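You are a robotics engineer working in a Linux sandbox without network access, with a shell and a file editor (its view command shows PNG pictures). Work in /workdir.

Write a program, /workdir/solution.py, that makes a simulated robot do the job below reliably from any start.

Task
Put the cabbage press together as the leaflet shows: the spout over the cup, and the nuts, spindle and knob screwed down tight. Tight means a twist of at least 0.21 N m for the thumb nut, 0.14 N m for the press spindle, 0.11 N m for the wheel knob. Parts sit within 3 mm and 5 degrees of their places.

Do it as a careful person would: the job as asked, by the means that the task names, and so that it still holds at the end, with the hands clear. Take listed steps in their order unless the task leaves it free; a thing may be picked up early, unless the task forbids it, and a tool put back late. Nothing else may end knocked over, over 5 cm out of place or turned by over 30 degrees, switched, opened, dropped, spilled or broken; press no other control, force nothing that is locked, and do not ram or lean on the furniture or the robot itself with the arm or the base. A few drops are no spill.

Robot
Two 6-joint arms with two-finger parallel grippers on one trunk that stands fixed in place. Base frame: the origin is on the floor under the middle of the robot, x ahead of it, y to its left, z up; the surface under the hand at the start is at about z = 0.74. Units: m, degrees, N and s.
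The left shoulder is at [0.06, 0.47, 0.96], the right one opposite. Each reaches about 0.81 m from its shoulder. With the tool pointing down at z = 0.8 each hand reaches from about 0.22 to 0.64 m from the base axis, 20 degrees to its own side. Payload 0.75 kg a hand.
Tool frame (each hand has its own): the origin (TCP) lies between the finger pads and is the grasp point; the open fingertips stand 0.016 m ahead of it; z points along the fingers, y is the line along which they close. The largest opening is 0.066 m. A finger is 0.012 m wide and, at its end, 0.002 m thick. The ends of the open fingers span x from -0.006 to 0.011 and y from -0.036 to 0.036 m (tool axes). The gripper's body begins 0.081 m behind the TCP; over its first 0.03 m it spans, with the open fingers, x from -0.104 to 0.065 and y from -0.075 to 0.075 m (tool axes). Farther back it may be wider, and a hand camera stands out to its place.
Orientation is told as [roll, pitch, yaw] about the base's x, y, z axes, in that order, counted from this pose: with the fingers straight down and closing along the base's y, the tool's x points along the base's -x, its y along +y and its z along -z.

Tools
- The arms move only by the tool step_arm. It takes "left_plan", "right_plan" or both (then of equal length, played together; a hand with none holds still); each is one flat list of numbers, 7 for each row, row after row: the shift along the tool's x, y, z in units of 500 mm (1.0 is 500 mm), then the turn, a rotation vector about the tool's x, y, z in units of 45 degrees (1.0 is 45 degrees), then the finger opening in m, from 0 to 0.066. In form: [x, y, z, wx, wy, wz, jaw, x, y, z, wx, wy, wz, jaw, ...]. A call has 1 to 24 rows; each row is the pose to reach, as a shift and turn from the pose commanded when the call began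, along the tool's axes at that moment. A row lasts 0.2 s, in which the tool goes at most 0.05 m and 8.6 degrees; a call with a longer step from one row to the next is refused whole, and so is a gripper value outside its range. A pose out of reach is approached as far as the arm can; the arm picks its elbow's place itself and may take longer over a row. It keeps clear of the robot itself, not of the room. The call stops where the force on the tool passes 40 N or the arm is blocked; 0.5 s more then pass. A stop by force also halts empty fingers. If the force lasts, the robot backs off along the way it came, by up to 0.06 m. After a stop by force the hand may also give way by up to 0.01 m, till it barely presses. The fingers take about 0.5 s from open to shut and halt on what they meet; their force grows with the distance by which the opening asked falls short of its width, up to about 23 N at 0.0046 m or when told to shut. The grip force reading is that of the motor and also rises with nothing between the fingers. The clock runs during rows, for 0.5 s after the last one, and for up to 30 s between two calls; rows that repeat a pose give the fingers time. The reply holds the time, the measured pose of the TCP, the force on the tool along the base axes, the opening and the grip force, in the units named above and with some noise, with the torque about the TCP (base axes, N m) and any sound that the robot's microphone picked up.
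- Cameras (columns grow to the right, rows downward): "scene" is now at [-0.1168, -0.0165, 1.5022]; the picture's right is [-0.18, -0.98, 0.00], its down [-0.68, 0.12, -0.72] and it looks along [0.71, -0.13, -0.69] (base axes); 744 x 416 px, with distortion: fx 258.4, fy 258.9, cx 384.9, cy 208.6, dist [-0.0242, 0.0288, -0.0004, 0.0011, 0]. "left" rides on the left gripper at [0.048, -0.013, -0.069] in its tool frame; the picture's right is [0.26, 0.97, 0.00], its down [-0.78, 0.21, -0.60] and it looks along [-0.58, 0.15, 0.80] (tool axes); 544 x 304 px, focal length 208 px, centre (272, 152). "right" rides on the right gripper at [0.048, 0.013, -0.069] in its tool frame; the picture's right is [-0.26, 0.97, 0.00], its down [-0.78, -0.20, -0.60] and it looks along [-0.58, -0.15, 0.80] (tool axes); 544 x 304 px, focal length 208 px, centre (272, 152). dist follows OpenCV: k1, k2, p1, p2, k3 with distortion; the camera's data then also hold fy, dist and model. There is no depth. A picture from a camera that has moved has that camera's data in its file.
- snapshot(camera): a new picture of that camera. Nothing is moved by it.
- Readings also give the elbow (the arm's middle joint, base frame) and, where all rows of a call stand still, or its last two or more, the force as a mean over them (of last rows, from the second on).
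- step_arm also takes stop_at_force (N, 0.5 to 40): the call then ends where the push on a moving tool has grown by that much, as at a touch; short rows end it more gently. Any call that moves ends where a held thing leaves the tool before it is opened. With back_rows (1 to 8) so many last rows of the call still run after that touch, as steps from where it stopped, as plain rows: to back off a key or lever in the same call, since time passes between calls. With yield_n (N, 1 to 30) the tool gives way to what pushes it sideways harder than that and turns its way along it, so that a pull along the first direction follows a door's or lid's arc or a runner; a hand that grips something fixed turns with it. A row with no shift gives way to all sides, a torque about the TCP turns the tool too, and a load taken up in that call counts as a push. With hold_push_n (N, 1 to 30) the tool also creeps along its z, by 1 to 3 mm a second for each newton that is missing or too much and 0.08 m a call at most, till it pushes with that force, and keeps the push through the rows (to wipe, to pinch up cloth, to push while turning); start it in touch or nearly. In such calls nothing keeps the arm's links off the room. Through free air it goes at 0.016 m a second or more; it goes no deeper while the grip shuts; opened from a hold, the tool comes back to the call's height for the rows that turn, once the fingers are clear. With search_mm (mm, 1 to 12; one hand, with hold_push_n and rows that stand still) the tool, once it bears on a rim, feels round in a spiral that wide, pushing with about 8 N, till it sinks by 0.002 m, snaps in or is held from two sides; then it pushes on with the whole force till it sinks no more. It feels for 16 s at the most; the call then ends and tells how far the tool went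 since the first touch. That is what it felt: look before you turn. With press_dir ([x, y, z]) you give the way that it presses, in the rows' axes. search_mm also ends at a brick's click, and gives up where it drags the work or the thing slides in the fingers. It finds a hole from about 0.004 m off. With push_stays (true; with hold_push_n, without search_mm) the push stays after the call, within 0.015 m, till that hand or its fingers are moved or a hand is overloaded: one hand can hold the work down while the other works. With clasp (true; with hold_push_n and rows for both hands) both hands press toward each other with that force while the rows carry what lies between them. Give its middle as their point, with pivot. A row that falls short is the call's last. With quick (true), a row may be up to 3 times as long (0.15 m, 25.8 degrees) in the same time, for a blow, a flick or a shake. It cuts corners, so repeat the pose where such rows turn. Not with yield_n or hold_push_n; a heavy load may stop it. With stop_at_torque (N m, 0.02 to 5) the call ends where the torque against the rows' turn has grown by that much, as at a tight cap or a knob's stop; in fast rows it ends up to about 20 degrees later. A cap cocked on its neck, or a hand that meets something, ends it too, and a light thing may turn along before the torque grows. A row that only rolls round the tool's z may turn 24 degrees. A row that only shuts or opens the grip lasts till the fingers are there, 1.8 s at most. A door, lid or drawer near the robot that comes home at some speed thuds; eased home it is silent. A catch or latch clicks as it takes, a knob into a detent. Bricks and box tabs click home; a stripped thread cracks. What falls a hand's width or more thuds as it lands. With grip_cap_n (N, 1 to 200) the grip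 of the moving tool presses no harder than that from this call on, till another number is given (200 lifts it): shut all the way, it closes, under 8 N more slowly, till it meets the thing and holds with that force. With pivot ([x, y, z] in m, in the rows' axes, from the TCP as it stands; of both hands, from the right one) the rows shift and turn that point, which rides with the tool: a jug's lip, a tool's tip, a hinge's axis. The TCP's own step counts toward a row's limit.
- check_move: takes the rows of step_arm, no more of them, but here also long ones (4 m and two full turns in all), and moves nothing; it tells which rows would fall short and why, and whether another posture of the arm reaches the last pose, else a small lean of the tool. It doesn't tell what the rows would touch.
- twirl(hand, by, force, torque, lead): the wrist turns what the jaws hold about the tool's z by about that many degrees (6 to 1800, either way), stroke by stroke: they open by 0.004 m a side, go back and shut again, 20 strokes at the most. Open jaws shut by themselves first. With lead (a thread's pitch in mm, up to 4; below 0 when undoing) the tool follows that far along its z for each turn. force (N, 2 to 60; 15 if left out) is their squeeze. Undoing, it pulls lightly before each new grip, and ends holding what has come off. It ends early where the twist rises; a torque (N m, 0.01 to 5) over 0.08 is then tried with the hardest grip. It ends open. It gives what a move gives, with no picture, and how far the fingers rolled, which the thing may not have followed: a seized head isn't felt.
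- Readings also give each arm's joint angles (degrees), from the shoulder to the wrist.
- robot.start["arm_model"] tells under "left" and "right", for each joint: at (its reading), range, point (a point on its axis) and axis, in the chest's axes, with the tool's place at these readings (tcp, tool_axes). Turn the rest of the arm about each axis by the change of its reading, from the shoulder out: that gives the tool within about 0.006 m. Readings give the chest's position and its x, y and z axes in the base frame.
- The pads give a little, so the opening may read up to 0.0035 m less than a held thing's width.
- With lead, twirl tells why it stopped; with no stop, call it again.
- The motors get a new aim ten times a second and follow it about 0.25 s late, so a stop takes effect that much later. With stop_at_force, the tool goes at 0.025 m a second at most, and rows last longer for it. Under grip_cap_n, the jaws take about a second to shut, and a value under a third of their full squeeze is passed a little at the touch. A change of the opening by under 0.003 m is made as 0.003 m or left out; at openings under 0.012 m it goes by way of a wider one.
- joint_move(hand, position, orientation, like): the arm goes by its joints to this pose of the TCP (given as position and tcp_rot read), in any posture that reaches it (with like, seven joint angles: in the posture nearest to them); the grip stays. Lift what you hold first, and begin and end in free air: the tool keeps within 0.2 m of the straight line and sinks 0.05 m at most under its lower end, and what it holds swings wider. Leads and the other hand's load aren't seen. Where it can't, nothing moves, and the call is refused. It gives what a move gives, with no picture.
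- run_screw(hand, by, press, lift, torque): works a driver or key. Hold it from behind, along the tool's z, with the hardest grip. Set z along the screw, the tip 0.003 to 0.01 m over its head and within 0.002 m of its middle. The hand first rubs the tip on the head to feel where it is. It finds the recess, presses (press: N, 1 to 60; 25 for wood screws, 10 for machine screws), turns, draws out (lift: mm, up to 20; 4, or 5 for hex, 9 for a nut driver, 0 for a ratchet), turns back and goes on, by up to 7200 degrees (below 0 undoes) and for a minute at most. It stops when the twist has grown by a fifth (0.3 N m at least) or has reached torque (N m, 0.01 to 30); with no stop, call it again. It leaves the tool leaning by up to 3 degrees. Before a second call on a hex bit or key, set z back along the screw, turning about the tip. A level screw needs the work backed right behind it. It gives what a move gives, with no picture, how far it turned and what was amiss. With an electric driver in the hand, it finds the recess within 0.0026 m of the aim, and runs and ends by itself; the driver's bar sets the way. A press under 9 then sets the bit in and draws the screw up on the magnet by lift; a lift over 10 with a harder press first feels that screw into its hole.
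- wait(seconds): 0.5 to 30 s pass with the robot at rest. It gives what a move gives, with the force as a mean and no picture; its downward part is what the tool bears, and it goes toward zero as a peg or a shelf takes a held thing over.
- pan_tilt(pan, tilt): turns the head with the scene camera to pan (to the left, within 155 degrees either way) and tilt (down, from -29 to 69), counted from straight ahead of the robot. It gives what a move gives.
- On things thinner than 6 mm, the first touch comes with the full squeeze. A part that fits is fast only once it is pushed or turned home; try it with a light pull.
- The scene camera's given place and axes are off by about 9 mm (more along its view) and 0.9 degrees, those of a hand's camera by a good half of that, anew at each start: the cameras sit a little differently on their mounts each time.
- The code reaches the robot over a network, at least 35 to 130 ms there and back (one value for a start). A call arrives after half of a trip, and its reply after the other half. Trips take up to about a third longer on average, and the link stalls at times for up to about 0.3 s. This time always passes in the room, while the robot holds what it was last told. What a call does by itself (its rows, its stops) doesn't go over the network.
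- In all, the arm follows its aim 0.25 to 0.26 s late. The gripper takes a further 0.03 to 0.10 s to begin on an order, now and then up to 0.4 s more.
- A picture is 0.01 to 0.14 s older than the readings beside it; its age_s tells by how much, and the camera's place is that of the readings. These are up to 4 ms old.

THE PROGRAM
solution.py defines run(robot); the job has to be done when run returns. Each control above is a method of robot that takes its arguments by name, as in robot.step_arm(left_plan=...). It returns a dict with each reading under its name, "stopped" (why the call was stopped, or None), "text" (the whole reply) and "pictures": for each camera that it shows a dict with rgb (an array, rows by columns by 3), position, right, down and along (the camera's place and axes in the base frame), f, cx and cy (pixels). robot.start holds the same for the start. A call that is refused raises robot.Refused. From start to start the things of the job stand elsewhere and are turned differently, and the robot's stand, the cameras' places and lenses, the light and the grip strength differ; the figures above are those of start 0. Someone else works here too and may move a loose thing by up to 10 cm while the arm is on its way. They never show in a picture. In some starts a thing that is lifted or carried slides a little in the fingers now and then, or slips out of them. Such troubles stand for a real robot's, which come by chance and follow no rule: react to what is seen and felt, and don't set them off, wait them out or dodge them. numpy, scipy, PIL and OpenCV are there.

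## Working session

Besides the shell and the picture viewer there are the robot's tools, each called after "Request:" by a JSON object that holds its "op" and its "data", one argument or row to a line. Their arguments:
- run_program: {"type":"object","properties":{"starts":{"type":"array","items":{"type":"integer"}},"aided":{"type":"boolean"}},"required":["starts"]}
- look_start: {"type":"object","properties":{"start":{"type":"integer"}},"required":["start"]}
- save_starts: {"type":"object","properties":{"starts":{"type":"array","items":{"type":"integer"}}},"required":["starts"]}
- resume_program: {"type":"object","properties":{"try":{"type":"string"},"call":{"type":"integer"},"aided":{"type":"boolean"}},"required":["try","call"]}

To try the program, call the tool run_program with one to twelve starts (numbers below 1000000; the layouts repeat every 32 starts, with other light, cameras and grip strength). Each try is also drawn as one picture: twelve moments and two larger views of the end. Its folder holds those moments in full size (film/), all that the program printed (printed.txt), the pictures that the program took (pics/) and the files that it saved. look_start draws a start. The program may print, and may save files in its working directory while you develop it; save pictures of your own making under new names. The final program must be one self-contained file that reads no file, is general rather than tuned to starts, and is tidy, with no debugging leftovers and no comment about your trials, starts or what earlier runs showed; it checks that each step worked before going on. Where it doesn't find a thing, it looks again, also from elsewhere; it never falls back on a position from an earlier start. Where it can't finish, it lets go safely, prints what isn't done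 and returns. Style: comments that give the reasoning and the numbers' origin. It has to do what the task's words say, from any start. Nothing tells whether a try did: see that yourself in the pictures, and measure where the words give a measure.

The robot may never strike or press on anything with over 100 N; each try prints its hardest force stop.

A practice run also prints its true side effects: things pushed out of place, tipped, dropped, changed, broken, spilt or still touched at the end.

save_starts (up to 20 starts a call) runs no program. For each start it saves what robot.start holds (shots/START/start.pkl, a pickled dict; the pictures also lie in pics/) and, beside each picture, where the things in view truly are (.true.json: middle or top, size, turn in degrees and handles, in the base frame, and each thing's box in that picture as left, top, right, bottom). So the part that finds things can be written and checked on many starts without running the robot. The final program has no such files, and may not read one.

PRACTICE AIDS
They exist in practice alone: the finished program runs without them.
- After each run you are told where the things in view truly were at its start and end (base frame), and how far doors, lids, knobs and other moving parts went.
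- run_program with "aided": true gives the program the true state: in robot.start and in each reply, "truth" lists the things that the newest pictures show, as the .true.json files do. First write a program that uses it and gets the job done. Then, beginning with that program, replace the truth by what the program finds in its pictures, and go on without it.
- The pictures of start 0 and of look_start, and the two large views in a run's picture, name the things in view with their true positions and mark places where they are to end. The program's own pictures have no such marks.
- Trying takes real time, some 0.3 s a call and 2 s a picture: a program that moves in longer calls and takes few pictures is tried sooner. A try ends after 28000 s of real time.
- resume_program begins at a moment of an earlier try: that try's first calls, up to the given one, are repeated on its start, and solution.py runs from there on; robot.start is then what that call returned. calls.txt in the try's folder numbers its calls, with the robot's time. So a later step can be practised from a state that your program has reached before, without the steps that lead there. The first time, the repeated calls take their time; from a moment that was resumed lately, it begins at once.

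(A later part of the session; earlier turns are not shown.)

Request:
{"op": "run_program", "data": {
  "starts": [172,173,174,175,176,177,178,179,180,181,182,183],
  "aided": true
}}

```text
start 172: the program ran to its end; ended at 1494 s after 886 calls; force stops 1, the hardest at 40 N; side effects: none; picture: runs/057_start172/film.png
truly, at the start (base frame, m): juice cup middle [0.381, 0.105, 0.753], turned 119.0 degrees; juice pan middle [0.456, 0.335, 0.755], turned -89.0 degrees; slatted press basket middle [0.626, 0.316, 0.771], turned 12.0 degrees; press plunger middle [0.424, -0.072, 0.772], turned -109.0 degrees; column sleeve middle [0.615, -0.09, 0.812], turned -90.0 degrees; column sleeve middle [0.615, -0.145, 0.812], turned -90.0 degrees; cross beam middle [0.542, -0.148, 0.748], turned -96.0 degrees; hand wheel middle [0.435, -0.212, 0.747], turned -165.0 degrees; thumb nut middle [0.32, -0.199, 0.747], turned -21.0 degrees; thumb nut middle [0.372, 0.038, 0.747], turned 160.0 degrees; press spindle middle [0.672, -0.193, 0.756], turned 8.0 degrees; wheel knob middle [0.437, 0.545, 0.751], turned -128.0 degrees; press base middle [0.519, 0.11, 0.823], turned -90.0 degrees; peg board middle [0.615, -0.15, 0.758], turned -90.0 degrees
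truly, at the end (base frame, m): juice cup middle [0.456, 0.099, 0.767], turned 134.0 degrees; juice pan middle [0.526, 0.098, 0.795], turned -82.0 degrees; slatted press basket middle [0.535, 0.099, 0.821], turned 57.0 degrees; press plunger middle [0.537, 0.099, 0.827], turned -92.0 degrees; column sleeve middle [0.533, 0.185, 0.814], turned -116.0 degrees; column sleeve middle [0.537, 0.014, 0.814], turned -68.0 degrees; cross beam middle [0.535, 0.1, 0.883], turned -88.0 degrees; hand wheel middle [0.535, 0.1, 0.924], turned 93.0 degrees; thumb nut middle [0.537, 0.015, 0.898], turned -137.0 degrees; thumb nut middle [0.533, 0.185, 0.898], turned 92.0 degrees; press spindle middle [0.535, 0.1, 0.902], turned 165.0 degrees; wheel knob middle [0.535, 0.1, 0.942], turned 53.0 degrees; purple pot lid middle [0.447, 0.655, 0.755], turned -90.0 degrees; blue pot lid middle [0.36, 0.705, 0.755], turned -90.0 degrees
Trouble: the left arm was stopped: stopped in row 6 (left hand): the held thing left the tool; the commanded pose is now the measured one.
Trouble: sliding the press: stopped in row 6 (right hand): the force on the tool passed its limit at 40 N (the readings are from after the stop); the commanded pose is now the measured one.
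All parts are in and screwed down.

start 173: the program ran to its end; ended at 1204 s after 744 calls; force stops 0; side effects: none; picture: runs/057_start173/film.png
truly, at the start (base frame, m): juice cup middle [0.324, 0.163, 0.753], turned 47.0 degrees; juice pan middle [0.325, 0.408, 0.755], turned 169.0 degrees; slatted press basket middle [0.539, 0.392, 0.771], turned -90.0 degrees; press plunger middle [0.317, -0.015, 0.772], turned 2.0 degrees; column sleeve middle [0.604, -0.05, 0.812], turned -97.0 degrees; column sleeve middle [0.598, -0.105, 0.812], turned -97.0 degrees; cross beam middle [0.422, -0.15, 0.748], turned -90.0 degrees; hand wheel middle [0.328, -0.184, 0.747], turned -108.0 degrees; thumb nut middle [0.378, 0.266, 0.747], turned 83.0 degrees; thumb nut middle [0.478, -0.165, 0.747], turned -165.0 degrees; press spindle middle [0.515, -0.261, 0.754], turned -104.0 degrees; wheel knob middle [0.478, 0.493, 0.751], turned 57.0 degrees; press base middle [0.469, 0.11, 0.823], turned -90.0 degrees; peg board middle [0.597, -0.11, 0.758], turned -97.0 degrees
truly, at the end (base frame, m): juice cup middle [0.412, 0.096, 0.767], turned 68.0 degrees; juice pan middle [0.481, 0.103, 0.795], turned -82.0 degrees; slatted press basket middle [0.49, 0.104, 0.821], turned -171.0 degrees; press plunger middle [0.49, 0.106, 0.827], turned 40.0 degrees; column sleeve middle [0.48, 0.189, 0.814], turned -108.0 degrees; column sleeve middle [0.5, 0.021, 0.814], turned -70.0 degrees; cross beam middle [0.49, 0.104, 0.883], turned 96.0 degrees; hand wheel middle [0.49, 0.104, 0.924], turned 142.0 degrees; thumb nut middle [0.481, 0.189, 0.898], turned 37.0 degrees; thumb nut middle [0.5, 0.02, 0.898], turned -108.0 degrees; press spindle middle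 [0.49, 0.104, 0.902], turned 178.0 degrees; wheel knob middle [0.49, 0.104, 0.942], turned 3.0 degrees; purple pot lid middle [0.397, 0.655, 0.755], turned -90.0 degrees; blue pot lid middle [0.31, 0.705, 0.755], turned -90.0 degrees; yellow dip pot middle [0.485, 0.655, 0.762], turned -90.0 degrees; red dip pot middle [0.57, 0.57, 0.762], turned -90.0 degrees
All parts are in and screwed down.

start 174: the program ran to its end; ended at 2261 s after 1102 calls; force stops 0; side effects: none; picture: runs/057_start174/film.png
truly, at the start (base frame, m): juice cup middle [0.313, 0.199, 0.753], turned -102.0 degrees; juice pan middle [0.356, 0.321, 0.755], turned 3.0 degrees; slatted press basket middle [0.558, 0.307, 0.771], turned 52.0 degrees; press plunger middle [0.319, -0.117, 0.772], turned -30.0 degrees; column sleeve middle [0.578, -0.108, 0.812], turned -91.0 degrees; column sleeve middle [0.576, -0.163, 0.812], turned -91.0 degrees; cross beam middle [0.512, -0.173, 0.748], turned -89.0 degrees; hand wheel middle [0.387, -0.245, 0.747], turned -101.0 degrees; thumb nut middle [0.295, -0.222, 0.747], turned 55.0 degrees; thumb nut middle [0.263, 0.019, 0.747], turned 86.0 degrees; press spindle middle [0.372, -0.263, 0.761], turned 30.0 degrees; wheel knob middle [0.483, 0.418, 0.751], turned -54.0 degrees; press base middle [0.469, 0.06, 0.823], turned -90.0 degrees; peg board middle [0.576, -0.168, 0.758], turned -91.0 degrees
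truly, at the end (base frame, m): juice cup middle [0.409, 0.046, 0.767], turned -62.0 degrees; juice pan middle [0.478, 0.052, 0.795], turned -87.0 degrees; slatted press basket middle [0.487, 0.052, 0.821], turned -46.0 degrees; press plunger middle [0.487, 0.052, 0.827], turned -9.0 degrees; column sleeve middle [0.481, 0.137, 0.814], turned -62.0 degrees; column sleeve middle [0.495, -0.032, 0.814], turned -71.0 degrees; cross beam middle [0.488, 0.054, 0.883], turned 95.0 degrees; hand wheel middle [0.489, 0.053, 0.924], turned 169.0 degrees; thumb nut middle [0.495, -0.032, 0.898], turned 96.0 degrees; thumb nut middle [0.481, 0.137, 0.898], turned -21.0 degrees; press spindle middle [0.488, 0.054, 0.902], turned 70.0 degrees; wheel knob middle [0.488, 0.054, 0.942], turned -12.0 degrees; purple pot lid middle [0.397, 0.605, 0.755], turned -90.0 degrees; blue pot lid middle [0.31, 0.655, 0.755], turned -90.0 degrees; yellow dip pot middle [0.485, 0.605, 0.762], turned -90.0 degrees; red dip pot middle [0.57, 0.52, 0.762], turned -90.0 degrees
Trouble: not found: the spindle.
Trouble: the pan is not where it was.
Trouble: the spindle is not where it was.
Trouble: lifting the wheel: stopped in row 4 (right hand): the held thing left the tool; the commanded pose is now the measured one.
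Trouble: the right arm was stopped: stopped in row 6 (right hand): the held thing left the tool; the commanded pose is now the measured one.
All parts are in and screwed down.

start 175: the program ran to its end; ended at 1521 s after 883 calls; force stops 0; side effects: none; picture: runs/057_start175/film.png
truly, at the start (base frame, m): juice cup middle [0.298, 0.052, 0.753], turned 64.0 degrees; juice pan middle [0.393, 0.332, 0.755], turned 91.0 degrees; slatted press basket middle [0.543, 0.364, 0.771], turned 18.0 degrees; press plunger middle [0.367, -0.109, 0.772], turned -85.0 degrees; column sleeve middle [0.57, -0.115, 0.812], turned -90.0 degrees; column sleeve middle [0.57, -0.17, 0.812], turned -90.0 degrees; cross beam middle [0.46, -0.185, 0.748], turned -90.0 degrees; hand wheel middle [0.37, -0.269, 0.747], turned -9.0 degrees; thumb nut middle [0.281, -0.145, 0.747], turned 47.0 degrees; thumb nut middle [0.515, 0.239, 0.747], turned 102.0 degrees; press spindle middle [0.512, -0.078, 0.754], turned -133.0 degrees; wheel knob middle [0.626, 0.269, 0.751], turned 97.0 degrees; press base middle [0.469, 0.06, 0.823], turned -90.0 degrees; press leaflet middle [0.778, 0.09, 0.873], turned -89.0 degrees
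truly, at the end (base frame, m): juice cup middle [0.409, 0.054, 0.767], turned 100.0 degrees; juice pan middle [0.478, 0.055, 0.795], turned -91.0 degrees; slatted press basket middle [0.487, 0.055, 0.821], turned -70.0 degrees; press plunger middle [0.488, 0.054, 0.827], turned -69.0 degrees; column sleeve middle [0.486, 0.139, 0.814], turned 9.0 degrees; column sleeve middle [0.49, -0.03, 0.814], turned -51.0 degrees; cross beam middle [0.488, 0.055, 0.883], turned 91.0 degrees; hand wheel middle [0.488, 0.055, 0.924], turned -104.0 degrees; thumb nut middle [0.489, -0.03, 0.898], turned 25.0 degrees; thumb nut middle [0.487, 0.14, 0.898], turned 24.0 degrees; press spindle middle [0.488, 0.055, 0.902], turned -134.0 degrees; wheel knob middle [0.488, 0.055, 0.942], turned 53.0 degrees; purple pot lid middle [0.397, 0.605, 0.755], turned -90.0 degrees; blue pot lid middle [0.31, 0.655, 0.755], turned -90.0 degrees; yellow dip pot middle [0.485, 0.605, 0.762], turned -90.0 degrees; red dip pot middle [0.57, 0.52, 0.762], turned -90.0 degrees
Trouble: the right arm was stopped: stopped in row 1 (right hand): the held thing left the tool; the commanded pose is now the measured one.
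All parts are in and screwed down.

start 176: the program ran to its end; ended at 722 s after 253 calls; force stops 0; side effects: none; picture: runs/057_start176/film.png
truly, at the start (base frame, m): juice cup middle [0.328, 0.093, 0.753], turned -81.0 degrees; juice pan middle [0.382, 0.231, 0.755], turned -106.0 degrees; slatted press basket middle [0.561, 0.264, 0.771], turned -9.0 degrees; press plunger middle [0.352, -0.192, 0.772], turned -92.0 degrees; column sleeve middle [0.587, -0.193, 0.812], turned -84.0 degrees; column sleeve middle [0.593, -0.247, 0.812], turned -84.0 degrees; cross beam middle [0.448, -0.245, 0.748], turned -86.0 degrees; hand wheel middle [0.321, -0.309, 0.747], turned 11.0 degrees; thumb nut middle [0.272, -0.064, 0.747], turned -3.0 degrees; thumb nut middle [0.51, -0.164, 0.747], turned 22.0 degrees; press spindle middle [0.337, -0.065, 0.753], turned 163.0 degrees; wheel knob middle [0.333, 0.365, 0.751], turned -98.0 degrees; press base middle [0.469, 0.01, 0.823], turned -90.0 degrees; press leaflet middle [0.737, 0.075, 0.873], turned -90.0 degrees; peg board middle [0.593, -0.252, 0.758], turned -84.0 degrees
truly, at the end (base frame, m): juice pan middle [0.382, 0.231, 0.755], turned -106.0 degrees; slatted press basket middle [0.561, 0.264, 0.771], turned -9.0 degrees; press plunger middle [0.352, -0.192, 0.772], turned -92.0 degrees; column sleeve middle [0.587, -0.193, 0.812], turned -84.0 degrees; column sleeve middle [0.593, -0.247, 0.812], turned -84.0 degrees; cross beam middle [0.448, -0.245, 0.748], turned -86.0 degrees; hand wheel middle [0.321, -0.309, 0.747], turned 11.0 degrees; thumb nut middle [0.278, 0.137, 0.747], turned -91.0 degrees; thumb nut middle [0.51, -0.164, 0.747], turned 22.0 degrees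; press spindle middle [0.524, -0.312, 0.753], turned 44.0 degrees; wheel knob middle [0.333, 0.365, 0.751], turned -98.0 degrees; purple pot lid middle [0.397, 0.555, 0.755], turned -90.0 degrees; blue pot lid middle [0.31, 0.605, 0.755], turned -90.0 degrees; yellow dip pot middle [0.485, 0.555, 0.762], turned -90.0 degrees; red pot lid middle [0.397, 0.64, 0.755], turned -90.0 degrees; red dip pot middle [0.57, 0.47, 0.762], turned -90.0 degrees
Trouble: no way was found to put the cup in.
Trouble: no way was found to put the cup in.
Trouble: no way was found to put the cup in.
Trouble: no way was found to put the cup in.
Trouble: no way was found to put the cup in.
Not done: the cup is not in; the pan is not in; the basket is not in; the plunger is not in; the sleeve right is not in; the sleeve left is not in; the beam is not in; the nut left is not in; the nut right is not in; the spindle is not in; the wheel is not in; the knob is not in.

start 177: the program ran to its end; ended at 1800 s after 992 calls; force stops 0; side effects: cp base was pushed out of place; picture: runs/057_start177/film.png
truly, at the start (base frame, m): juice cup middle [0.439, 0.105, 0.753], turned -97.0 degrees; juice pan middle [0.419, 0.272, 0.755], turned 99.0 degrees; slatted press basket middle [0.609, 0.207, 0.771], turned -84.0 degrees; press plunger middle [0.42, -0.117, 0.772], turned 6.0 degrees; column sleeve middle [0.644, -0.165, 0.812], turned -64.0 degrees; column sleeve middle [0.668, -0.214, 0.812], turned -64.0 degrees; cross beam middle [0.559, -0.233, 0.748], turned -82.0 degrees; hand wheel middle [0.44, -0.3, 0.747], turned -81.0 degrees; thumb nut middle [0.432, -0.011, 0.747], turned -101.0 degrees; thumb nut middle [0.37, -0.024, 0.747], turned 71.0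 degrees; press spindle middle [0.755, -0.297, 0.753], turned -55.0 degrees; wheel knob middle [0.713, 0.285, 0.751], turned 104.0 degrees; press base middle [0.569, 0.01, 0.823], turned -90.0 degrees
truly, at the end (base frame, m): juice cup middle [0.376, -0.082, 0.767], turned -159.0 degrees; juice pan middle [0.443, -0.085, 0.795], turned -91.0 degrees; slatted press basket middle [0.453, -0.084, 0.821], turned -103.0 degrees; press plunger middle [0.454, -0.083, 0.827], turned -87.0 degrees; column sleeve middle [0.455, -0.001, 0.814], turned -38.0 degrees; column sleeve middle [0.449, -0.171, 0.814], turned -80.0 degrees; cross beam middle [0.453, -0.085, 0.883], turned -93.0 degrees; hand wheel middle [0.44, -0.3, 0.747], turned -81.0 degrees; thumb nut middle [0.456, -0.001, 0.898], turned -171.0 degrees; thumb nut middle [0.449, -0.17, 0.898], turned -59.0 degrees; press spindle middle [0.755, -0.297, 0.753], turned -55.0 degrees; wheel knob middle [0.713, 0.285, 0.751], turned 104.0 degrees; blue pot lid middle [0.41, 0.605, 0.755], turned -90.0 degrees; purple pot lid middle [0.497, 0.555, 0.755], turned -90.0 degrees; green pot lid middle [0.41, 0.69, 0.755], turned -90.0 degrees
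Trouble: the basket is not where it was.
Trouble: turning the nut left: stopped in row 1 (left hand): the held thing left the tool; the commanded pose is now the measured one.
Trouble: turning the nut left: stopped in row 1 (left hand): the held thing left the tool; the commanded pose is now the measured one.
Trouble: lifting the nut right: stopped in row 4 (right hand): the held thing left the tool; the commanded pose is now the measured one.
Trouble: the nut right does not sit right.
Trouble: the grip on the nut right is 32 mm wide.
Trouble: not found: the nut right.
Trouble: not found: the nut right.
Trouble: not found: the nut right.
Trouble: not found: the nut right.
Not done: the nut right is not in; the spindle is not in; the wheel is not in; the knob is not in; the press is not back in its place.

start 178: the program ran to its end; ended at 3161 s after 1434 calls; force stops 0; side effects: dc pot yellow tipped; dc pot yellow was pushed out of place; cp base was pushed out of place; picture: runs/057_start178/film.png
truly, at the start (base frame, m): juice cup middle [0.384, 0.304, 0.753], turned -72.0 degrees; juice pan middle [0.407, 0.535, 0.755], turned -137.0 degrees; slatted press basket middle [0.594, 0.37, 0.771], turned 31.0 degrees; press plunger middle [0.391, -0.021, 0.772], turned -97.0 degrees; column sleeve middle [0.612, -0.01, 0.812], turned -101.0 degrees; column sleeve middle [0.601, -0.064, 0.812], turned -101.0 degrees; cross beam middle [0.489, -0.083, 0.748], turned -82.0 degrees; hand wheel middle [0.352, -0.156, 0.747], turned -4.0 degrees; thumb nut middle [0.338, 0.189, 0.747], turned 9.0 degrees; thumb nut middle [0.308, -0.012, 0.747], turned -68.0 degrees; press spindle middle [0.366, -0.142, 0.758], turned 11.0 degrees; wheel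 knob middle [0.634, 0.503, 0.751], turned 44.0 degrees; press base middle [0.519, 0.16, 0.823], turned -90.0 degrees; peg board middle [0.6, -0.069, 0.758], turned -101.0 degrees; red dip pot middle [0.62, 0.62, 0.762], turned -90.0 degrees; purple pot lid middle [0.447, 0.705, 0.755], turned -90.0 degrees
truly, at the end (base frame, m): juice cup middle [0.414, 0.105, 0.767], turned -68.0 degrees; juice pan middle [0.483, 0.112, 0.795], turned -90.0 degrees; slatted press basket middle [0.493, 0.112, 0.821], turned 68.0 degrees; press plunger middle [0.494, 0.113, 0.827], turned -61.0 degrees; column sleeve middle [0.486, 0.196, 0.814], turned 164.0 degrees; column sleeve middle [0.501, 0.027, 0.814], turned -114.0 degrees; cross beam middle [0.493, 0.112, 0.883], turned -85.0 degrees; hand wheel middle [0.492, 0.112, 0.924], turned -130.0 degrees; thumb nut middle [0.5, 0.027, 0.898], turned 127.0 degrees; thumb nut middle [0.485, 0.196, 0.898], turned -81.0 degrees; press spindle middle [0.493, 0.112, 0.902], turned -11.0 degrees; wheel knob middle [0.493, 0.112, 0.942], turned 4.0 degrees
Trouble: the plunger is not where it was.
Trouble: not found: the spindle.
Trouble: sliding the press: a hand has lost its rod.
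Trouble: the grip on the spindle is 0 mm wide.
Trouble: the spindle is not where it was.
Trouble: the spindle is not where it was.
Trouble: sliding the press: stopped in row 3 (left hand): the arm was blocked (hand on something outside); the commanded pose is now the measured one.
Trouble: no way was found to slide the press back.
Trouble: no way was found to slide the press back.
Trouble: no way was found to slide the press back.
Trouble: no way was found to slide the press back.
Not done: the press is not back in its place.

start 179: the program ran to its end; ended at 829 s after 406 calls; force stops 1, the hardest at 40 N; side effects: cp base was pushed out of place; picture: runs/057_start179/film.png
truly, at the start (base frame, m): juice cup middle [0.366, 0.15, 0.753], turned -74.0 degrees; juice pan middle [0.409, 0.345, 0.755], turned 43.0 degrees; slatted press basket middle [0.578, 0.327, 0.771], turned 96.0 degrees; press plunger middle [0.41, -0.077, 0.772], turned 171.0 degrees; column sleeve middle [0.613, -0.052, 0.812], turned -76.0 degrees; column sleeve middle [0.627, -0.105, 0.812], turned -76.0 degrees; cross beam middle [0.508, -0.122, 0.748], turned -97.0 degrees; hand wheel middle [0.36, -0.2, 0.747], turned -101.0 degrees; thumb nut middle [0.31, 0.212, 0.747], turned 164.0 degrees; thumb nut middle [0.677, 0.189, 0.747], turned 155.0 degrees; press spindle middle [0.339, -0.117, 0.754], turned 112.0 degrees; wheel knob middle [0.67, 0.286, 0.751], turned 117.0 degrees; press base middle [0.519, 0.11, 0.823], turned -90.0 degrees; peg board middle [0.628, -0.11, 0.758], turned -76.0 degrees
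truly, at the end (base frame, m): juice cup middle [0.407, 0.033, 0.767], turned -31.0 degrees; juice pan middle [0.476, 0.031, 0.795], turned -88.0 degrees; slatted press basket middle [0.484, 0.032, 0.821], turned -177.0 degrees; press plunger middle [0.485, 0.033, 0.827], turned -160.0 degrees; column sleeve middle [0.614, -0.05, 0.812], turned -75.0 degrees; column sleeve middle [0.539, -0.141, 0.76], turned -74.0 degrees; cross beam middle [0.513, -0.177, 0.748], turned 143.0 degrees; hand wheel middle [0.36, -0.2, 0.747], turned -101.0 degrees; thumb nut middle [0.31, 0.212, 0.747], turned 164.0 degrees; thumb nut middle [0.677, 0.189, 0.747], turned 155.0 degrees; press spindle middle [0.351, -0.121, 0.754], turned 103.0 degrees; wheel knob middle [0.67, 0.286, 0.751], turned 117.0 degrees; purple pot lid middle [0.447, 0.655, 0.755], turned -90.0 degrees; blue pot lid middle [0.36, 0.705, 0.755], turned -90.0 degrees
Trouble: the right arm was stopped: stopped in row 5 (right hand): the held thing left the tool; the commanded pose is now the measured one.
Trouble: the right hand was stopped: stopped in row 2 (right hand): the force on the tool passed its limit at 40 N (the readings are from after the stop); the commanded pose is now the measured one.
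Trouble: no way was found to put the sleeve right in.
Trouble: no way was found to put the sleeve right in.
Trouble: no way was found to put the sleeve right in.
Trouble: no way was found to put the sleeve right in.
Trouble: no way was found to put the sleeve right in.
Trouble: no way was found to slide the press back.
Trouble: no way was found to slide the press back.
Not done: the sleeve right is not in; the sleeve left is not in; the beam is not in; the nut left is not in; the nut right is not in; the spindle is not in; the wheel is not in; the knob is not in; the press is not back in its place.

start 180: the program ran to its end; ended at 1274 s after 649 calls; force stops 1, the hardest at 42 N; side effects: dc pot red was pushed out of place; picture: runs/057_start180/film.png
truly, at the start (base frame, m): juice cup middle [0.32, 0.139, 0.753], turned 14.0 degrees; juice pan middle [0.443, 0.359, 0.755], turned -86.0 degrees; slatted press basket middle [0.71, 0.367, 0.771], turned -60.0 degrees; press plunger middle [0.333, -0.095, 0.772], turned -173.0 degrees; column sleeve middle [0.611, -0.092, 0.812], turned -91.0 degrees; column sleeve middle [0.61, -0.147, 0.812], turned -91.0 degrees; cross beam middle [0.491, -0.141, 0.748], turned -89.0 degrees; hand wheel middle [0.359, -0.21, 0.747], turned 4.0 degrees; thumb nut middle [0.295, 0.357, 0.747], turned 12.0 degrees; thumb nut middle [0.317, 0.063, 0.747], turned -80.0 degrees; press spindle middle [0.414, -0.062, 0.754], turned -86.0 degrees; wheel knob middle [0.572, 0.477, 0.751], turned 111.0 degrees; peg board middle [0.61, -0.152, 0.758], turned -91.0 degrees; press base middle [0.469, 0.11, 0.823], turned -90.0 degrees; press leaflet middle [0.77, 0.039, 0.873], turned -92.0 degrees
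truly, at the end (base frame, m): juice cup middle [0.406, 0.105, 0.767], turned 56.0 degrees; juice pan middle [0.476, 0.103, 0.795], turned -81.0 degrees; slatted press basket middle [0.484, 0.104, 0.821], turned -42.0 degrees; press plunger middle [0.485, 0.104, 0.827], turned -144.0 degrees; column sleeve middle [0.611, -0.092, 0.812], turned -91.0 degrees; column sleeve middle [0.486, 0.019, 0.814], turned -123.0 degrees; cross beam middle [0.491, -0.141, 0.748], turned -89.0 degrees; hand wheel middle [0.359, -0.21, 0.747], turned 4.0 degrees; thumb nut middle [0.295, 0.357, 0.747], turned 12.0 degrees; thumb nut middle [0.313, -0.123, 0.747], turned -139.0 degrees; press spindle middle [0.4, -0.113, 0.754], turned 91.0 degrees; red dip pot middle [0.549, 0.467, 0.762], turned -178.0 degrees; purple pot lid middle [0.397, 0.655, 0.755], turned -90.0 degrees; blue pot lid middle [0.31, 0.705, 0.755], turned -90.0 degrees; yellow dip pot middle [0.485, 0.655, 0.762], turned -90.0 degrees
Trouble: the nut right lies badly in the hand.
Trouble: lowering the sleeve right: stopped in row 3 (right hand): the held thing left the tool; the commanded pose is now the measured one.
Trouble: the sleeve right is not where it was.
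Trouble: the grip on the sleeve right is 0 mm wide.
Trouble: the grip on the sleeve right is 0 mm wide.
Trouble: the sleeve right is not where it was.
Not done: the sleeve right is not in; the sleeve left is not in; the beam is not in; the nut left is not in; the nut right is not in; the spindle is not in; the wheel is not in; the knob is not in.

start 181: the program ran to its end; ended at 1617 s after 944 calls; force stops 0; side effects: none; picture: runs/057_start181/film.png
truly, at the start (base frame, m): juice cup middle [0.298, 0.13, 0.753], turned -107.0 degrees; juice pan middle [0.326, 0.275, 0.755], turned -8.0 degrees; slatted press basket middle [0.47, 0.323, 0.771], turned 175.0 degrees; press plunger middle [0.31, -0.093, 0.772], turned -72.0 degrees; column sleeve middle [0.575, -0.149, 0.812], turned -101.0 degrees; column sleeve middle [0.565, -0.203, 0.812], turned -101.0 degrees; cross beam middle [0.468, -0.2, 0.748], turned -92.0 degrees; hand wheel middle [0.367, -0.266, 0.747], turned 170.0 degrees; thumb nut middle [0.32, 0.015, 0.747], turned -149.0 degrees; thumb nut middle [0.395, -0.107, 0.747], turned -82.0 degrees; press spindle middle [0.625, -0.247, 0.754], turned 119.0 degrees; wheel knob middle [0.498, 0.416, 0.751], turned -70.0 degrees; press base middle [0.469, 0.06, 0.823], turned -90.0 degrees; peg board middle [0.564, -0.208, 0.758], turned -101.0 degrees
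truly, at the end (base frame, m): juice cup middle [0.412, 0.05, 0.767], turned -15.0 degrees; juice pan middle [0.481, 0.053, 0.795], turned -77.0 degrees; slatted press basket middle [0.489, 0.055, 0.821], turned 60.0 degrees; press plunger middle [0.489, 0.056, 0.827], turned -53.0 degrees; column sleeve middle [0.484, 0.141, 0.814], turned -106.0 degrees; column sleeve middle [0.497, -0.029, 0.814], turned -94.0 degrees; cross beam middle [0.491, 0.055, 0.883], turned -86.0 degrees; hand wheel middle [0.49, 0.055, 0.924], turned -27.0 degrees; thumb nut middle [0.485, 0.14, 0.898], turned 45.0 degrees; thumb nut middle [0.497, -0.029, 0.898], turned -137.0 degrees; press spindle middle [0.491, 0.055, 0.902], turned 128.0 degrees; wheel knob middle [0.491, 0.055, 0.942], turned -169.0 degrees; purple pot lid middle [0.397, 0.605, 0.755], turned -90.0 degrees; blue pot lid middle [0.31, 0.655, 0.755], turned -90.0 degrees; yellow dip pot middle [0.485, 0.605, 0.762], turned -90.0 degrees; red dip pot middle [0.57, 0.52, 0.762], turned -90.0 degrees
Trouble: lifting the spindle: stopped in row 4 (right hand): the held thing left the tool; the commanded pose is now the measured one.
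Trouble: the spindle does not go in.
Trouble: the grip on the spindle is 0 mm wide.
Trouble: the spindle does not sit right.
All parts are in and screwed down.

start 182: the program ran to its end; ended at 1369 s after 820 calls; force stops 0; side effects: none; picture: runs/057_start182/film.png
truly, at the start (base frame, m): juice cup middle [0.335, 0.19, 0.753], turned 173.0 degrees; juice pan middle [0.356, 0.344, 0.755], turned -68.0 degrees; slatted press basket middle [0.587, 0.331, 0.771], turned 164.0 degrees; press plunger middle [0.389, -0.081, 0.772], turned -95.0 degrees; column sleeve middle [0.605, -0.08, 0.812], turned -83.0 degrees; column sleeve middle [0.611, -0.134, 0.812], turned -83.0 degrees; cross beam middle [0.507, -0.143, 0.748], turned -72.0 degrees; hand wheel middle [0.365, -0.218, 0.747], turned -49.0 degrees; thumb nut middle [0.286, 0.088, 0.747], turned 0.0 degrees; thumb nut middle [0.324, 0.001, 0.747], turned 89.0 degrees; press spindle middle [0.631, 0.042, 0.754], turned 156.0 degrees; wheel knob middle [0.565, 0.458, 0.751], turned -104.0 degrees; press base middle [0.469, 0.11, 0.823], turned -90.0 degrees; peg board middle [0.612, -0.139, 0.758], turned -83.0 degrees
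truly, at the end (base frame, m): juice cup middle [0.407, 0.103, 0.767], turned -161.0 degrees; juice pan middle [0.476, 0.1, 0.795], turned -83.0 degrees; slatted press basket middle [0.485, 0.1, 0.821], turned 102.0 degrees; press plunger middle [0.487, 0.1, 0.827], turned -82.0 degrees; column sleeve middle [0.486, 0.186, 0.814], turned 3.0 degrees; column sleeve middle [0.485, 0.015, 0.814], turned -54.0 degrees; cross beam middle [0.486, 0.101, 0.883], turned -91.0 degrees; hand wheel middle [0.485, 0.101, 0.924], turned 101.0 degrees; thumb nut middle [0.487, 0.186, 0.898], turned -58.0 degrees; thumb nut middle [0.485, 0.016, 0.898], turned 30.0 degrees; press spindle middle [0.486, 0.101, 0.902], turned -162.0 degrees; wheel knob middle [0.486, 0.101, 0.942], turned 163.0 degrees; purple pot lid middle [0.397, 0.655, 0.755], turned -90.0 degrees; blue pot lid middle [0.31, 0.705, 0.755], turned -90.0 degrees; yellow dip pot middle [0.485, 0.655, 0.762], turned -90.0 degrees; red dip pot middle [0.57, 0.57, 0.762], turned -90.0 degrees
Trouble: the spindle lies badly in the hand.
Trouble: lifting the spindle: stopped in row 4 (left hand): the held thing left the tool; the commanded pose is now the measured one.
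All parts are in and screwed down.

start 183: the program ran to its end; ended at 991 s after 632 calls; force stops 0; side effects: none; picture: runs/057_start183/film.png
truly, at the start (base frame, m): juice cup middle [0.375, 0.189, 0.753], turned -40.0 degrees; juice pan middle [0.407, 0.322, 0.755], turned -164.0 degrees; slatted press basket middle [0.57, 0.424, 0.771], turned 79.0 degrees; press plunger middle [0.385, -0.059, 0.772], turned -93.0 degrees; column sleeve middle [0.651, -0.073, 0.812], turned -109.0 degrees; column sleeve middle [0.633, -0.125, 0.812], turned -109.0 degrees; cross beam middle [0.495, -0.132, 0.748], turned -88.0 degrees; hand wheel middle [0.4, -0.196, 0.747], turned -87.0 degrees; thumb nut middle [0.333, 0.045, 0.747], turned -172.0 degrees; thumb nut middle [0.317, -0.204, 0.747], turned -30.0 degrees; press spindle middle [0.591, -0.092, 0.753], turned -166.0 degrees; wheel knob middle [0.535, 0.566, 0.751], turned 54.0 degrees; press base middle [0.519, 0.11, 0.823], turned -90.0 degrees; peg board middle [0.632, -0.13, 0.758], turned -109.0 degrees
truly, at the end (base frame, m): juice cup middle [0.456, 0.1, 0.767], turned 2.0 degrees; juice pan middle [0.526, 0.099, 0.795], turned -90.0 degrees; slatted press basket middle [0.535, 0.098, 0.821], turned -24.0 degrees; press plunger middle [0.536, 0.098, 0.827], turned -76.0 degrees; column sleeve middle [0.537, 0.183, 0.814], turned -70.0 degrees; column sleeve middle [0.535, 0.013, 0.814], turned -32.0 degrees; cross beam middle [0.535, 0.098, 0.883], turned -91.0 degrees; hand wheel middle [0.4, -0.196, 0.747], turned -87.0 degrees; thumb nut middle [0.536, 0.184, 0.898], turned 83.0 degrees; thumb nut middle [0.317, -0.204, 0.747], turned -30.0 degrees; press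 spindle middle [0.59, -0.092, 0.753], turned -167.0 degrees; wheel knob middle [0.535, 0.566, 0.751], turned 54.0 degrees; purple pot lid middle [0.447, 0.655, 0.755], turned -90.0 degrees; blue pot lid middle [0.36, 0.705, 0.755], turned -90.0 degrees
Trouble: the beam is not where it was.
Trouble: the nut left did not get tight.
Trouble: turning the nut left: stopped in row 1 (left hand): the held thing left the tool; the commanded pose is now the measured one.
Trouble: turning the nut left: stopped in row 1 (left hand): the held thing left the tool; the commanded pose is now the measured one.
Trouble: turning the nut left: stopped in row 1 (left hand): the held thing left the tool; the commanded pose is now the measured one.
Trouble: turning the nut left: stopped in row 1 (left hand): the held thing left the tool; the commanded pose is now the measured one.
Not done: the nut left is not tight; the nut right is not in; the spindle is not in; the wheel is not in; the knob is not in.
```

```bash
cd /workdir; for k in 172 173 174 175 176 177 178 179 180 181 182 183; do cp runs/057_start$k/layout.pkl dev/layouts/$((k%32)).pkl; done; python3 dev/sum.py 57 2>&1 | cut -c1-1500
```

```text
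(no output)
```

```bash
cd /workdir; cat src/k_screws.py
```

```text
from j_skills import *

# ----------------------------------------------------------------------------
# Screwing down, by strokes of the wrist's roll with the fingers upright on the part's axis.
# ----------------------------------------------------------------------------

# Pitch and length of each thread in mm, from the parts' descent, and the task's twist in N m.
Thread = namedtuple('Thread', 'pitch length tight')
THREADS = dict(nut=Thread(1.25, 7, 0.21), spindle=Thread(6, 30, 0.14), knob=Thread(1.25, 7.5, 0.11))
STROKE = 158 * DEG                       # to either side of the roll's middle


def upright(hand, point, roll=0.0):
    """The pose with the fingers straight down at a point and the wrist's roll at that angle."""
    return pose(point, aimed(heading_to(hand, point), 0, roll))


def rolled(T, angle, pitch=0.0):
    """The rows that roll the tool from a pose, 23.5 degrees at a time, and follow a thread."""
    count = int(np.ceil(abs(angle) / (23.5 * DEG)))
    return [T @ pose(EZ * pitch * MM * part / (2 * np.pi), about(2, part)) for part in angle * np.arange(1, count + 1) / count]


class Screwing:
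    """One part being screwed down by one hand."""

    def __init__(self, arms, eyes, name):
        self.arms, self.eyes, self.world, self.name = arms, eyes, arms.world, name
        self.thread, self.hold = THREADS[kind_of(name)], HOLDS[kind_of(name)][0]
        self.seat = pose((SEATS[name].place - self.thread.length * EZ) * MM)
        self.hand = min(HANDS, key=lambda hand: range_to(hand, self.world.at(name)[:3, 3]))
        self.width = self.hold.width * MM
        self.frictions = [0.14]          # what the roll reads while it turns freely, in N m
        self.wary = 0                    # short steps still to be made after a stop by torque

    def twist(self):
        return self.arms.reading[self.hand + '_moment'][2] - np.median(self.frictions)

    def roll(self):
        return self.world.joints[self.hand][5]

    def to_go(self):
        return (self.world.at(self.name) - self.world.at('base') @ self.seat)[2, 3]

    def grip_pose(self):
        """Over the thread's axis, with the wrist wound back and the fingertips clear of what the part comes down on."""
        place = (self.world.at('base') @ self.seat)[:3, 3] + EZ * max(self.to_go() + (self.hold.height + self.hold.ahead) * MM, 21 * MM)
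        return upright(self.hand, place, self.world.offsets[self.hand][5] - STROKE)

    def turn_by(self, angle, press, **options):
        """Roll the wrist; True if the rising twist stopped it."""
        arms, hand, before = self.arms, self.hand, self.roll()
        start = arms.aim[hand] @ pose(press * EZ)
        stopped = arms.play({hand: [start] * (press > 0) + rolled(start, angle, self.thread.pitch)}, **options)
        note('   ROLL', round(angle / DEG), 'at', round(self.roll() / DEG), 'M', arms.reading[hand + '_moment'][2], round(self.twist(), 2), (stopped or '')[:60])  #dev
        if stopped and 'torque' not in stopped:
            raise Trouble(f'turning the {self.name}: {stopped}')
        sunk = (self.roll() - before) / (2 * np.pi) * self.thread.pitch
        self.world.loosen(self.name, doubt(np.array([0, 0, 0.4 * sunk]), 0), -sunk * MM * np.eye(6)[2])
        return bool(stopped)

    def stroke(self):
        """Grip and turn as far as the wrist goes; True once the part is tight."""
        arms, hand = self.arms, self.hand
        wanted = 1.6 * self.thread.tight + 0.06      # friction grows with the load, and the reading scatters
        arms.settle(hand, self.grip_pose(), across=1.5 * MM, upward=2 * MM, tries=3)
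        arms.grip(hand, 0)
        if abs(self.world.opening[hand] - self.width) > 4 * MM:
            raise Trouble(f'the grip on the {self.name} is {self.world.opening[hand] / MM:.0f} mm wide')
        press, twist, loaded = 2 * MM, 0, []     # a slight push keeps the part on its thread
        while self.roll() < STROKE - 2 * DEG:
            # A stop by torque may fail to come, and fingers that slip for long walk off the part. So the last
            # millimetres go in short steps, as do those after such a stop, with a reading at rest after each.
            free, room = (self.to_go() / MM - 1.5) / self.thread.pitch * 2 * np.pi, STROKE - self.roll()
            if free > 30 * DEG and twist < 0.07 and self.wary <= 0:
                self.wary = 3 * self.turn_by(min(free, room), press, stop_at_torque=0.05)
                press = 0
                if self.wary:
                    continue
            else:
                step = 20 if twist < 0.07 and self.wary < 3 else np.clip((wanted - twist) / 0.02, 3, 8)
                self.turn_by(min(step * DEG, room), press)
                self.wary -= 1
            press, twist = 0, self.twist()
            if abs(twist) < 0.07:
                self.frictions.append(arms.reading[hand + '_moment'][2])
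            loaded = loaded + [twist] if twist > 0.07 or loaded and max(loaded) > 0.2 else []
            if twist >= wanted:
                return True
            if len(loaded) >= 10 or loaded and twist < max(loaded) - 0.12:       # the fingers slip
                return max(loaded) >= self.thread.tight + 0.06
        return False

    def run(self):
        arms, world, hand = self.arms, self.world, self.hand
        arms.travel(OTHER[hand], PARK[OTHER[hand]])          # the camera's bracket sweeps a wide circle
        arms.jaw[hand] = self.width + 17 * MM
        arms.travel(hand, shifted(self.grip_pose(), 0.03 * EZ))
        for _ in range(int(self.thread.length / self.thread.pitch * np.pi / STROKE) + 5):
            self.eyes.look(hand, 'base', 'beam', self.name)
            note('   LEFT', self.name, round(self.to_go() / MM, 1)); truth_of(kind_of(self.name))  #dev
            tight = self.stroke()
            arms.grip(hand, self.width + 17 * MM)
            arms.regain_aim(hand)
            if tight:
                break
            back = -STROKE - self.roll()
            over = arms.straight(hand, self.grip_pose() @ pose(axes=about(2, -back)), 0.02)
            if arms.play({hand: over + rolled(over[-1], back)}):
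                raise Trouble(f'the {hand} wrist was stopped while it wound back')
        arms.glide(hand, shifted(world.at(hand), 0.04 * EZ), free=True)
        if not tight:
            raise Trouble(f'the {self.name} did not get tight')
```

```bash
cd /workdir; python3 dev/sum.py 057 2>&1 | cut -c1-1400
```

```text
172/12 front -0.26 basket:10mm@(0.619,0.324) lean 0 knob:12mm@(0.428,0.550) lean 0 | S151 cup:l0.2 pan:l0.2 [432: the left arm was stopped: stopped in row 6 (left h] pan:l0.2 bas:l0.0 plu:l0.5 ~nutL:l1.0 >>0.40,0.04 sleR:r0.8 sleL:r2.9 bea:r0.6 nutL:l0.1 nutR:r0.1 ~spi:r7.7 spi:r2.2 whe:r0.9 kno:l0.1 >>0.53,0.11 [3176: sliding the press: stopped in row 6 (right hand):] >>0.53,0.11  t 1493.5
173/13 front -0.26 base:8mm@(0.462,0.105) lean 0 board:8mm@(0.590,-0.115) lean 0 spindle:11mm@(0.507,-0.268) lean 89 nut right:9mm@(0.470,-0.170) lean 0 wheel:9mm@(0.321,-0.188) lean 0 beam:9mm@(0.415,-0.155) lean 0 | S151 cup:l0.2 pan:l0.3 bas:l-0.1 plu:l0.0 >>0.35,0.07 sleR:r0.6 sleL:r2.9 bea:r0.5 nutL:l0.1 nutR:r0.1 spi:r2.1 whe:r0.9 kno:l-0.0 >>0.48,0.10  t 1203.6
174/14 front -0.26 spindle:865mm@(0.509,0.591) lean 69 | [1258: not found: the spindle] S877 cup:l0.2 pan:l0.2 [1906: the pan is not where it was] pan:l0.1 bas:l-0.0 plu:l0.5 ~nutL:l1.0 >>0.36,0.02 sleR:r0.2 sleL:r1.6 bea:r0.6 nutL:l0.1 nutR:r0.1 spi:l1.3 [3411: the spindle is not where it was] ~spi:r4.2 spi:r2.6 whe:r0.1 [4024: lifting the wheel: stopped in row 4 (right hand):] whe:r0.1 [4119: the right arm was stopped: stopped in row 6 (right] whe:r0.1 kno:l0.1 >>0.49,0.06  t 2260.9
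175/15 front -0.26 | S378 cup:l0.2 pan:l0.2 bas:l-0.0 plu:l0.8 >>0.36,0.04 sleR:r0.1 [1599: the right arm was stopped: stopped in row 1 (right] sleR:r0.1 sleL:r1.7 bea:r0.3 nutL:l-0.0 nutR:r0.1 ~spi:r4.1 spi:r2.9 whe:r0.3 kno:l0.0 >>0.49,0.06  t 1520.9
176/16 front -0.26 base:10mm@(0.459,0.008) lean 0 board:10mm@(0.583,-0.255) lean 0 sleeve left:10mm@(0.578,-0.196) lean 0 sleeve right:11mm@(0.583,-0.251) lean 0 spindle:11mm@(0.327,-0.068) lean 81 beam:10mm@(0.438,-0.248) lean 0 plunger:10mm@(0.343,-0.194) lean 0 wheel:10mm@(0.311,-0.310) lean 0 cup:329mm@(0.657,0.099) lean 0 nut left:9mm@(0.263,-0.065) lean 0 nut right:10mm@(0.501,-0.167) lean 0 | S213 ~spi:r2.9 >>0.40,-0.02 ~nutL:l1.2 >>0.37,-0.02 >>0.34,-0.02 >>0.42,0.01 [711: no way was found to put the cup in] [754: no way was found to put the cup in] [794: no way was found to put the cup in] [834: no way was found to put the cup in] [874: no way was found to put the cup in] >>0.48,0.01  t 721.6
177/17 front -0.26 | S186 cup:l0.9 ~nutL:l1.2 ~nutR:r1.7 ~plu:r1.7 >>0.46,-0.01 pan:l0.4 bas:l0.2 [705: the basket is not where it was] bas:l0.3 plu:r0.4 sleR:r0.9 sleL:r2.0 bea:r0.5 nutL:l0.1 [1685: turning the nut left: stopped in row 1 (left hand)] [1761: turning the nut left: stopped in row 1 (left hand)] >>0.46,-0.09 nutR:r0.1 [1927: lifting the nut right: stopped in row 4 (right han] nutR:r0.9 [2237: the nut right does not sit right] nutR:r0.7 [2287: the grip on the nut right is 32 mm wide] [2899: not found: the nut right] [3622: not found: the nut right] [4332: not found: the nut right] [5037: not found: the nut right]  t 1800.0
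178/18 front -0.26 spindle:855mm@(0.525,0.698) lean 82 | S554 cup:l0.2 pan:l0.3 bas:l-0.0 plu:l0.1 [1703: the plunger is not where it was] [2524: not found: the spindle] plu:l0.1 ~nutR:l0.9 >>0.41,0.13 ~nutL:l1.2 ~bea:r1.2 >>0.41,0.01 [3747: sliding the press: a hand has lost its rod] sleR:r1.0 sleL:l2.5 bea:r1.1 nutL:l0.0 nutR:l0.4 ~spi:l8.7 [4773: the grip on the spindle is 0 mm wide] spi:l1.8 [5358: the spindle is not where it was] spi:l2.3 [6249: the spindle is not where it was] ~spi:r7.9 spi:r2.1 whe:r1.7 kno:l0.0 >>0.54,0.15 [7158: sliding the press: stopped in row 3 (left hand): t] [7189: no way was found to slide the press back] [7213: no way was found to slide the press back] [7237: no way was found to slide the press back] [7261: no way was found to slide the press back]  t 3161.3
179/19 front -0.26 | S203 ~plu:r1.0 cup:l0.2 pan:l0.2 bas:l0.1 plu:l0.4 ~bea:r0.9 >>0.40,0.04 sleR:r1.0 [843: the right arm was stopped: stopped in row 5 (right] sleR:r2.4 [1249: the right hand was stopped: stopped in row 2 (righ] >>0.43,0.03 >>0.46,0.03 >>0.49,0.03 [1430: no way was found to put the sleeve right in] [1469: no way was found to put the sleeve right in] [1503: no way was found to put the sleeve right in] [1537: no way was found to put the sleeve right in] [1571: no way was found to put the sleeve right in] [1605: no way was found to slide the press back] [1639: no way was found to slide the press back]  t 828.8
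180/20 front -0.26 | S280 cup:l0.2 pan:l0.2 bas:l0.9 plu:l0.4 ~spi:r2.1 ~nutR:r1.2 [1142: the nut right lies badly in the hand] ~nutR:r1.1 >>0.36,0.05 sleR:r0.5 [1438: lowering the sleeve right: stopped in row 3 (right] ~sleR:l7.0 sleR:l0.5 [1774: the sleeve right is not where it was] sleR:r0.0 [2200: the grip on the sleeve right is 0 mm wide] sleR:r7.3 [2683: the grip on the sleeve right is 0 mm wide] ~sleR:l8.1 [2981: the sleeve right is not where it was] >>0.49,0.11  t 1274.0
181/21 front -0.26 | S146 cup:l0.2 pan:l0.2 bas:l-0.0 plu:l0.4 ~nutL:l1.0 >>0.36,0.03 sleR:r0.0 sleL:r1.6 bea:r0.2 nutL:l0.2 nutR:r0.6 spi:r3.3 [1747: lifting the spindle: stopped in row 4 (right hand)] spi:r2.7 [2225: the spindle does not go in] spi:r0.3 [2297: the grip on the spindle is 0 mm wide] spi:r3.5 [2952: the spindle does not sit right] spi:l2.0 whe:r0.3 kno:l0.1 >>0.49,0.06  t 1617.0
182/22 front -0.26 | S182 cup:l0.2 pan:l0.2 bas:l-0.1 plu:l0.5 ~nutL:l0.9 ~nutR:r0.8 >>0.36,0.04 sleR:r0.6 sleL:r1.7 bea:r0.3 nutL:l0.1 nutR:r0.1 ~spi:l8.1 [1848: the spindle lies badly in the hand] ~spi:l7.5 [1921: lifting the spindle: stopped in row 4 (left hand):] ~spi:l7.3 spi:l3.0 whe:r0.3 kno:l-0.0 >>0.49,0.10  t 1369.3
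183/23 front -0.26 | S185 cup:l0.2 pan:l0.2 bas:l-0.1 plu:l0.4 ~nutL:l1.0 ~bea:r1.0 >>0.40,0.04 sleR:r0.9 sleL:r2.9 bea:r0.6 [1170: the beam is not where it was] bea:r0.6 nutL:l0.1 [1720: the nut left did not get tight] [1807: turning the nut left: stopped in row 1 (left hand)] [1921: turning the nut left: stopped in row 1 (left hand)] [2034: turning the nut left: stopped in row 1 (left hand)] [2149: turning the nut left: stopped in row 1 (left hand)] >>0.53,0.11  t 990.7
```

```bash
cd /workdir; cat dev/lg.sh; grep -n "ROLL\|LEFT\|TRUTH thumb\|TROUBLE\|SEATED\|ACTION" runs/057_start183/log.txt | awk -F: '$1>1380 && $1<1810' | cut -c1-190 | grep -v "TRUTH thumb nut \[0.317" | head -120
```

```text
#!/bin/bash
# lg.sh RUN [from-pattern] : short log
f=$(ls -d /workdir/runs/$1*/log.txt | head -1)
awk -v p="${2:-.}" '$0~p{f=1} f' $f | grep -vE "${3:-^ +settle|fit base: ok|picture|^travel}" | sed -E 's/ +/ /g; s/t=[0-9.]+ //; s/ w=[0-9.]+\/0\.[0-9]//' | cut -c1-${4:-170}
1385:   SEATED? beam [-1.  -1.4 -0.2] 0.2 0.2
1387:   SEATED? beam [-1.  -1.4 -0.2] 0.2 0.2
1389:ACTION put nut left ('left', np.float64(0.1), array([0.401, 0.13 , 0.898]), 'tilt', 0) t 588.9
1424:        TRUTH thumb nut [0.405, 0.126, 0.94] yaw 159.0 tilt 1 [0.932, 0.947] 
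1440:        TRUTH thumb nut [0.405, 0.125, 0.926] yaw 159.0 tilt 2 [0.918, 0.934] 
1458:        TRUTH thumb nut [0.403, 0.126, 0.906] yaw 160.0 tilt 0 [0.898, 0.913] 
1473:   SEATED? nut left [-0.9  0.3  1.7] 0.4 0.0
1474:        TRUTH thumb nut [0.403, 0.126, 0.906] yaw 160.0 tilt 0 [0.898, 0.913] 
1476:   SEATED? nut left [-0.9  0.3  1.7] 0.4 0.0
1488:   LEFT nut left 8.0
1489:        TRUTH thumb nut [0.403, 0.126, 0.906] yaw 160.0 tilt 0 [0.898, 0.913] 
1500:   ROLL 316 at 157 M 0.12 -0.02 
1507:   LEFT nut left 6.6
1508:        TRUTH thumb nut [0.403, 0.126, 0.905] yaw -159.0 tilt 0 [0.897, 0.912] 
1515:   ROLL 316 at 157 M 0.1 -0.03 
1522:   LEFT nut left 5.5
1523:        TRUTH thumb nut [0.403, 0.126, 0.904] yaw -114.0 tilt 0 [0.896, 0.911] 
1532:   ROLL 315 at 158 M 0.09 -0.03 
1539:   LEFT nut left 4.5
1540:        TRUTH thumb nut [0.403, 0.126, 0.903] yaw -62.0 tilt 0 [0.895, 0.91] 
1547:   ROLL 314 at 157 M 0.12 0.01 
1554:   LEFT nut left 3.3
1555:        TRUTH thumb nut [0.403, 0.126, 0.902] yaw -18.0 tilt 0 [0.894, 0.909] 
1562:   ROLL 315 at 157 M 0.1 -0.02 
1569:   LEFT nut left 2.3
1570:        TRUTH thumb nut [0.403, 0.126, 0.9] yaw 27.0 tilt 0 [0.893, 0.908] 
1579:   ROLL 240 at 82 M 0.13 0.02 
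1581:   ROLL 20 at 102 M 0.12 0.0 
1583:   ROLL 20 at 122 M 0.09 -0.03 
1585:   ROLL 20 at 142 M 0.1 -0.02 
1587:   ROLL 16 at 158 M 0.09 -0.02 
1594:   LEFT nut left 1.3
1595:        TRUTH thumb nut [0.403, 0.126, 0.899] yaw 82.0 tilt 0 [0.892, 0.907] 
1602:   ROLL 20 at -138 M 0.12 0.02 
1604:   ROLL 20 at -118 M 0.18 0.07 
1606:   ROLL 20 at -98 M 0.1 -0.02 
1608:   ROLL 20 at -78 M 0.06 -0.05 
1610:   ROLL 20 at -58 M 0.13 0.03 
1612:   ROLL 20 at -38 M 0.08 -0.03 
1614:   ROLL 20 at -18 M 0.12 0.02 
1616:   ROLL 20 at 2 M 0.08 -0.03 
1618:   ROLL 20 at 22 M 0.17 0.07 
1620:   ROLL 8 at 30 M 0.15 0.05 
1622:   ROLL 20 at 50 M 0.08 -0.03 
1624:   ROLL 20 at 70 M 0.14 0.04 
1626:   ROLL 20 at 90 M 0.11 0.0 
1628:   ROLL 20 at 110 M 0.19 0.08 
1630:   ROLL 8 at 118 M 0.12 0.01 
1632:   ROLL 20 at 138 M 0.13 0.02 
1634:   ROLL 20 at 158 M 0.14 0.02 
1641:   LEFT nut left 0.2
1642:        TRUTH thumb nut [0.403, 0.126, 0.898] yaw 122.0 tilt 0 [0.891, 0.906] 
1647:   ROLL 20 at -139 M 0.24 0.12 
1649:   ROLL 8 at -131 M 0.3 0.18 
1651:   ROLL 8 at -123 M 0.27 0.15 
1653:   ROLL 8 at -115 M 0.2 0.08 
1655:   ROLL 8 at -107 M 0.33 0.21 
1657:   ROLL 8 at -98 M 0.03 -0.09 
1664:   LEFT nut left 0.0
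1665:        TRUTH thumb nut [0.404, 0.126, 0.898] yaw 93.0 tilt 0 [0.891, 0.906] 
1674:   ROLL 20 at -138 M 0.32 0.2 
1676:   ROLL 8 at -131 M 0.36 0.24 
1678:   ROLL 8 at -123 M 0.38 0.26 
1680:   ROLL 7 at -116 M 0.17 0.05 
1687:   LEFT nut left -0.1
1688:        TRUTH thumb nut [0.404, 0.126, 0.898] yaw 90.0 tilt 0 [0.891, 0.906] 
1695:   ROLL 20 at -138 M 0.34 0.22 
1697:   ROLL 8 at -129 M 0.0 -0.12 
1704:   LEFT nut left -0.1
1705:        TRUTH thumb nut [0.404, 0.126, 0.898] yaw 90.0 tilt 0 [0.891, 0.906] 
1710:   ROLL 20 at -139 M 0.21 0.09 
1712:   ROLL 8 at -131 M 0.37 0.25 
1714:   ROLL 7 at -124 M 0.35 0.23 
1716:   ROLL 8 at -115 M 0.16 0.04 
1720:TROUBLE the nut left did not get tight
1729:        TRUTH thumb nut [0.404, 0.126, 0.898] yaw 90.0 tilt 0 [0.891, 0.906] 
1764:   SEATED? nut left [-0.2 -0.3 -7.3] 0.6 0.0
1765:        TRUTH thumb nut [0.404, 0.126, 0.898] yaw 89.0 tilt 0 [0.891, 0.906] 
1767:   SEATED? nut left [-0.2 -0.3 -7.3] 0.6 0.0
1778:   LEFT nut left -0.3
1779:        TRUTH thumb nut [0.404, 0.126, 0.898] yaw 89.0 tilt 0 [0.891, 0.906] 
1788:   ROLL 20 at -139 M 0.16 0.02 
1790:   ROLL 20 at -119 M 0.07 -0.08 
1792:   ROLL 20 at -99 M 0.26 0.11 
1794:   ROLL 8 at -91 M 0.14 -0.01 
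1796:   ROLL 20 at -71 M 0.25 0.11 
1798:   ROLL 8 at -63 M 0.34 0.2 
1800:   ROLL 8 at -55 M 0.32 0.18 
1802:   ROLL 8 at -47 M 0.33 0.19 
1804:   ROLL 8 at -39 M 0.11 -0.03 
1806:   ROLL 20 at -28 M -0.11 -0.25 stopped in row 1 (left hand): the held thing left the tool; 
1807:TROUBLE turning the nut left: stopped in row 1 (left hand): the held thing left the tool; the commanded pose is now the measured one
```

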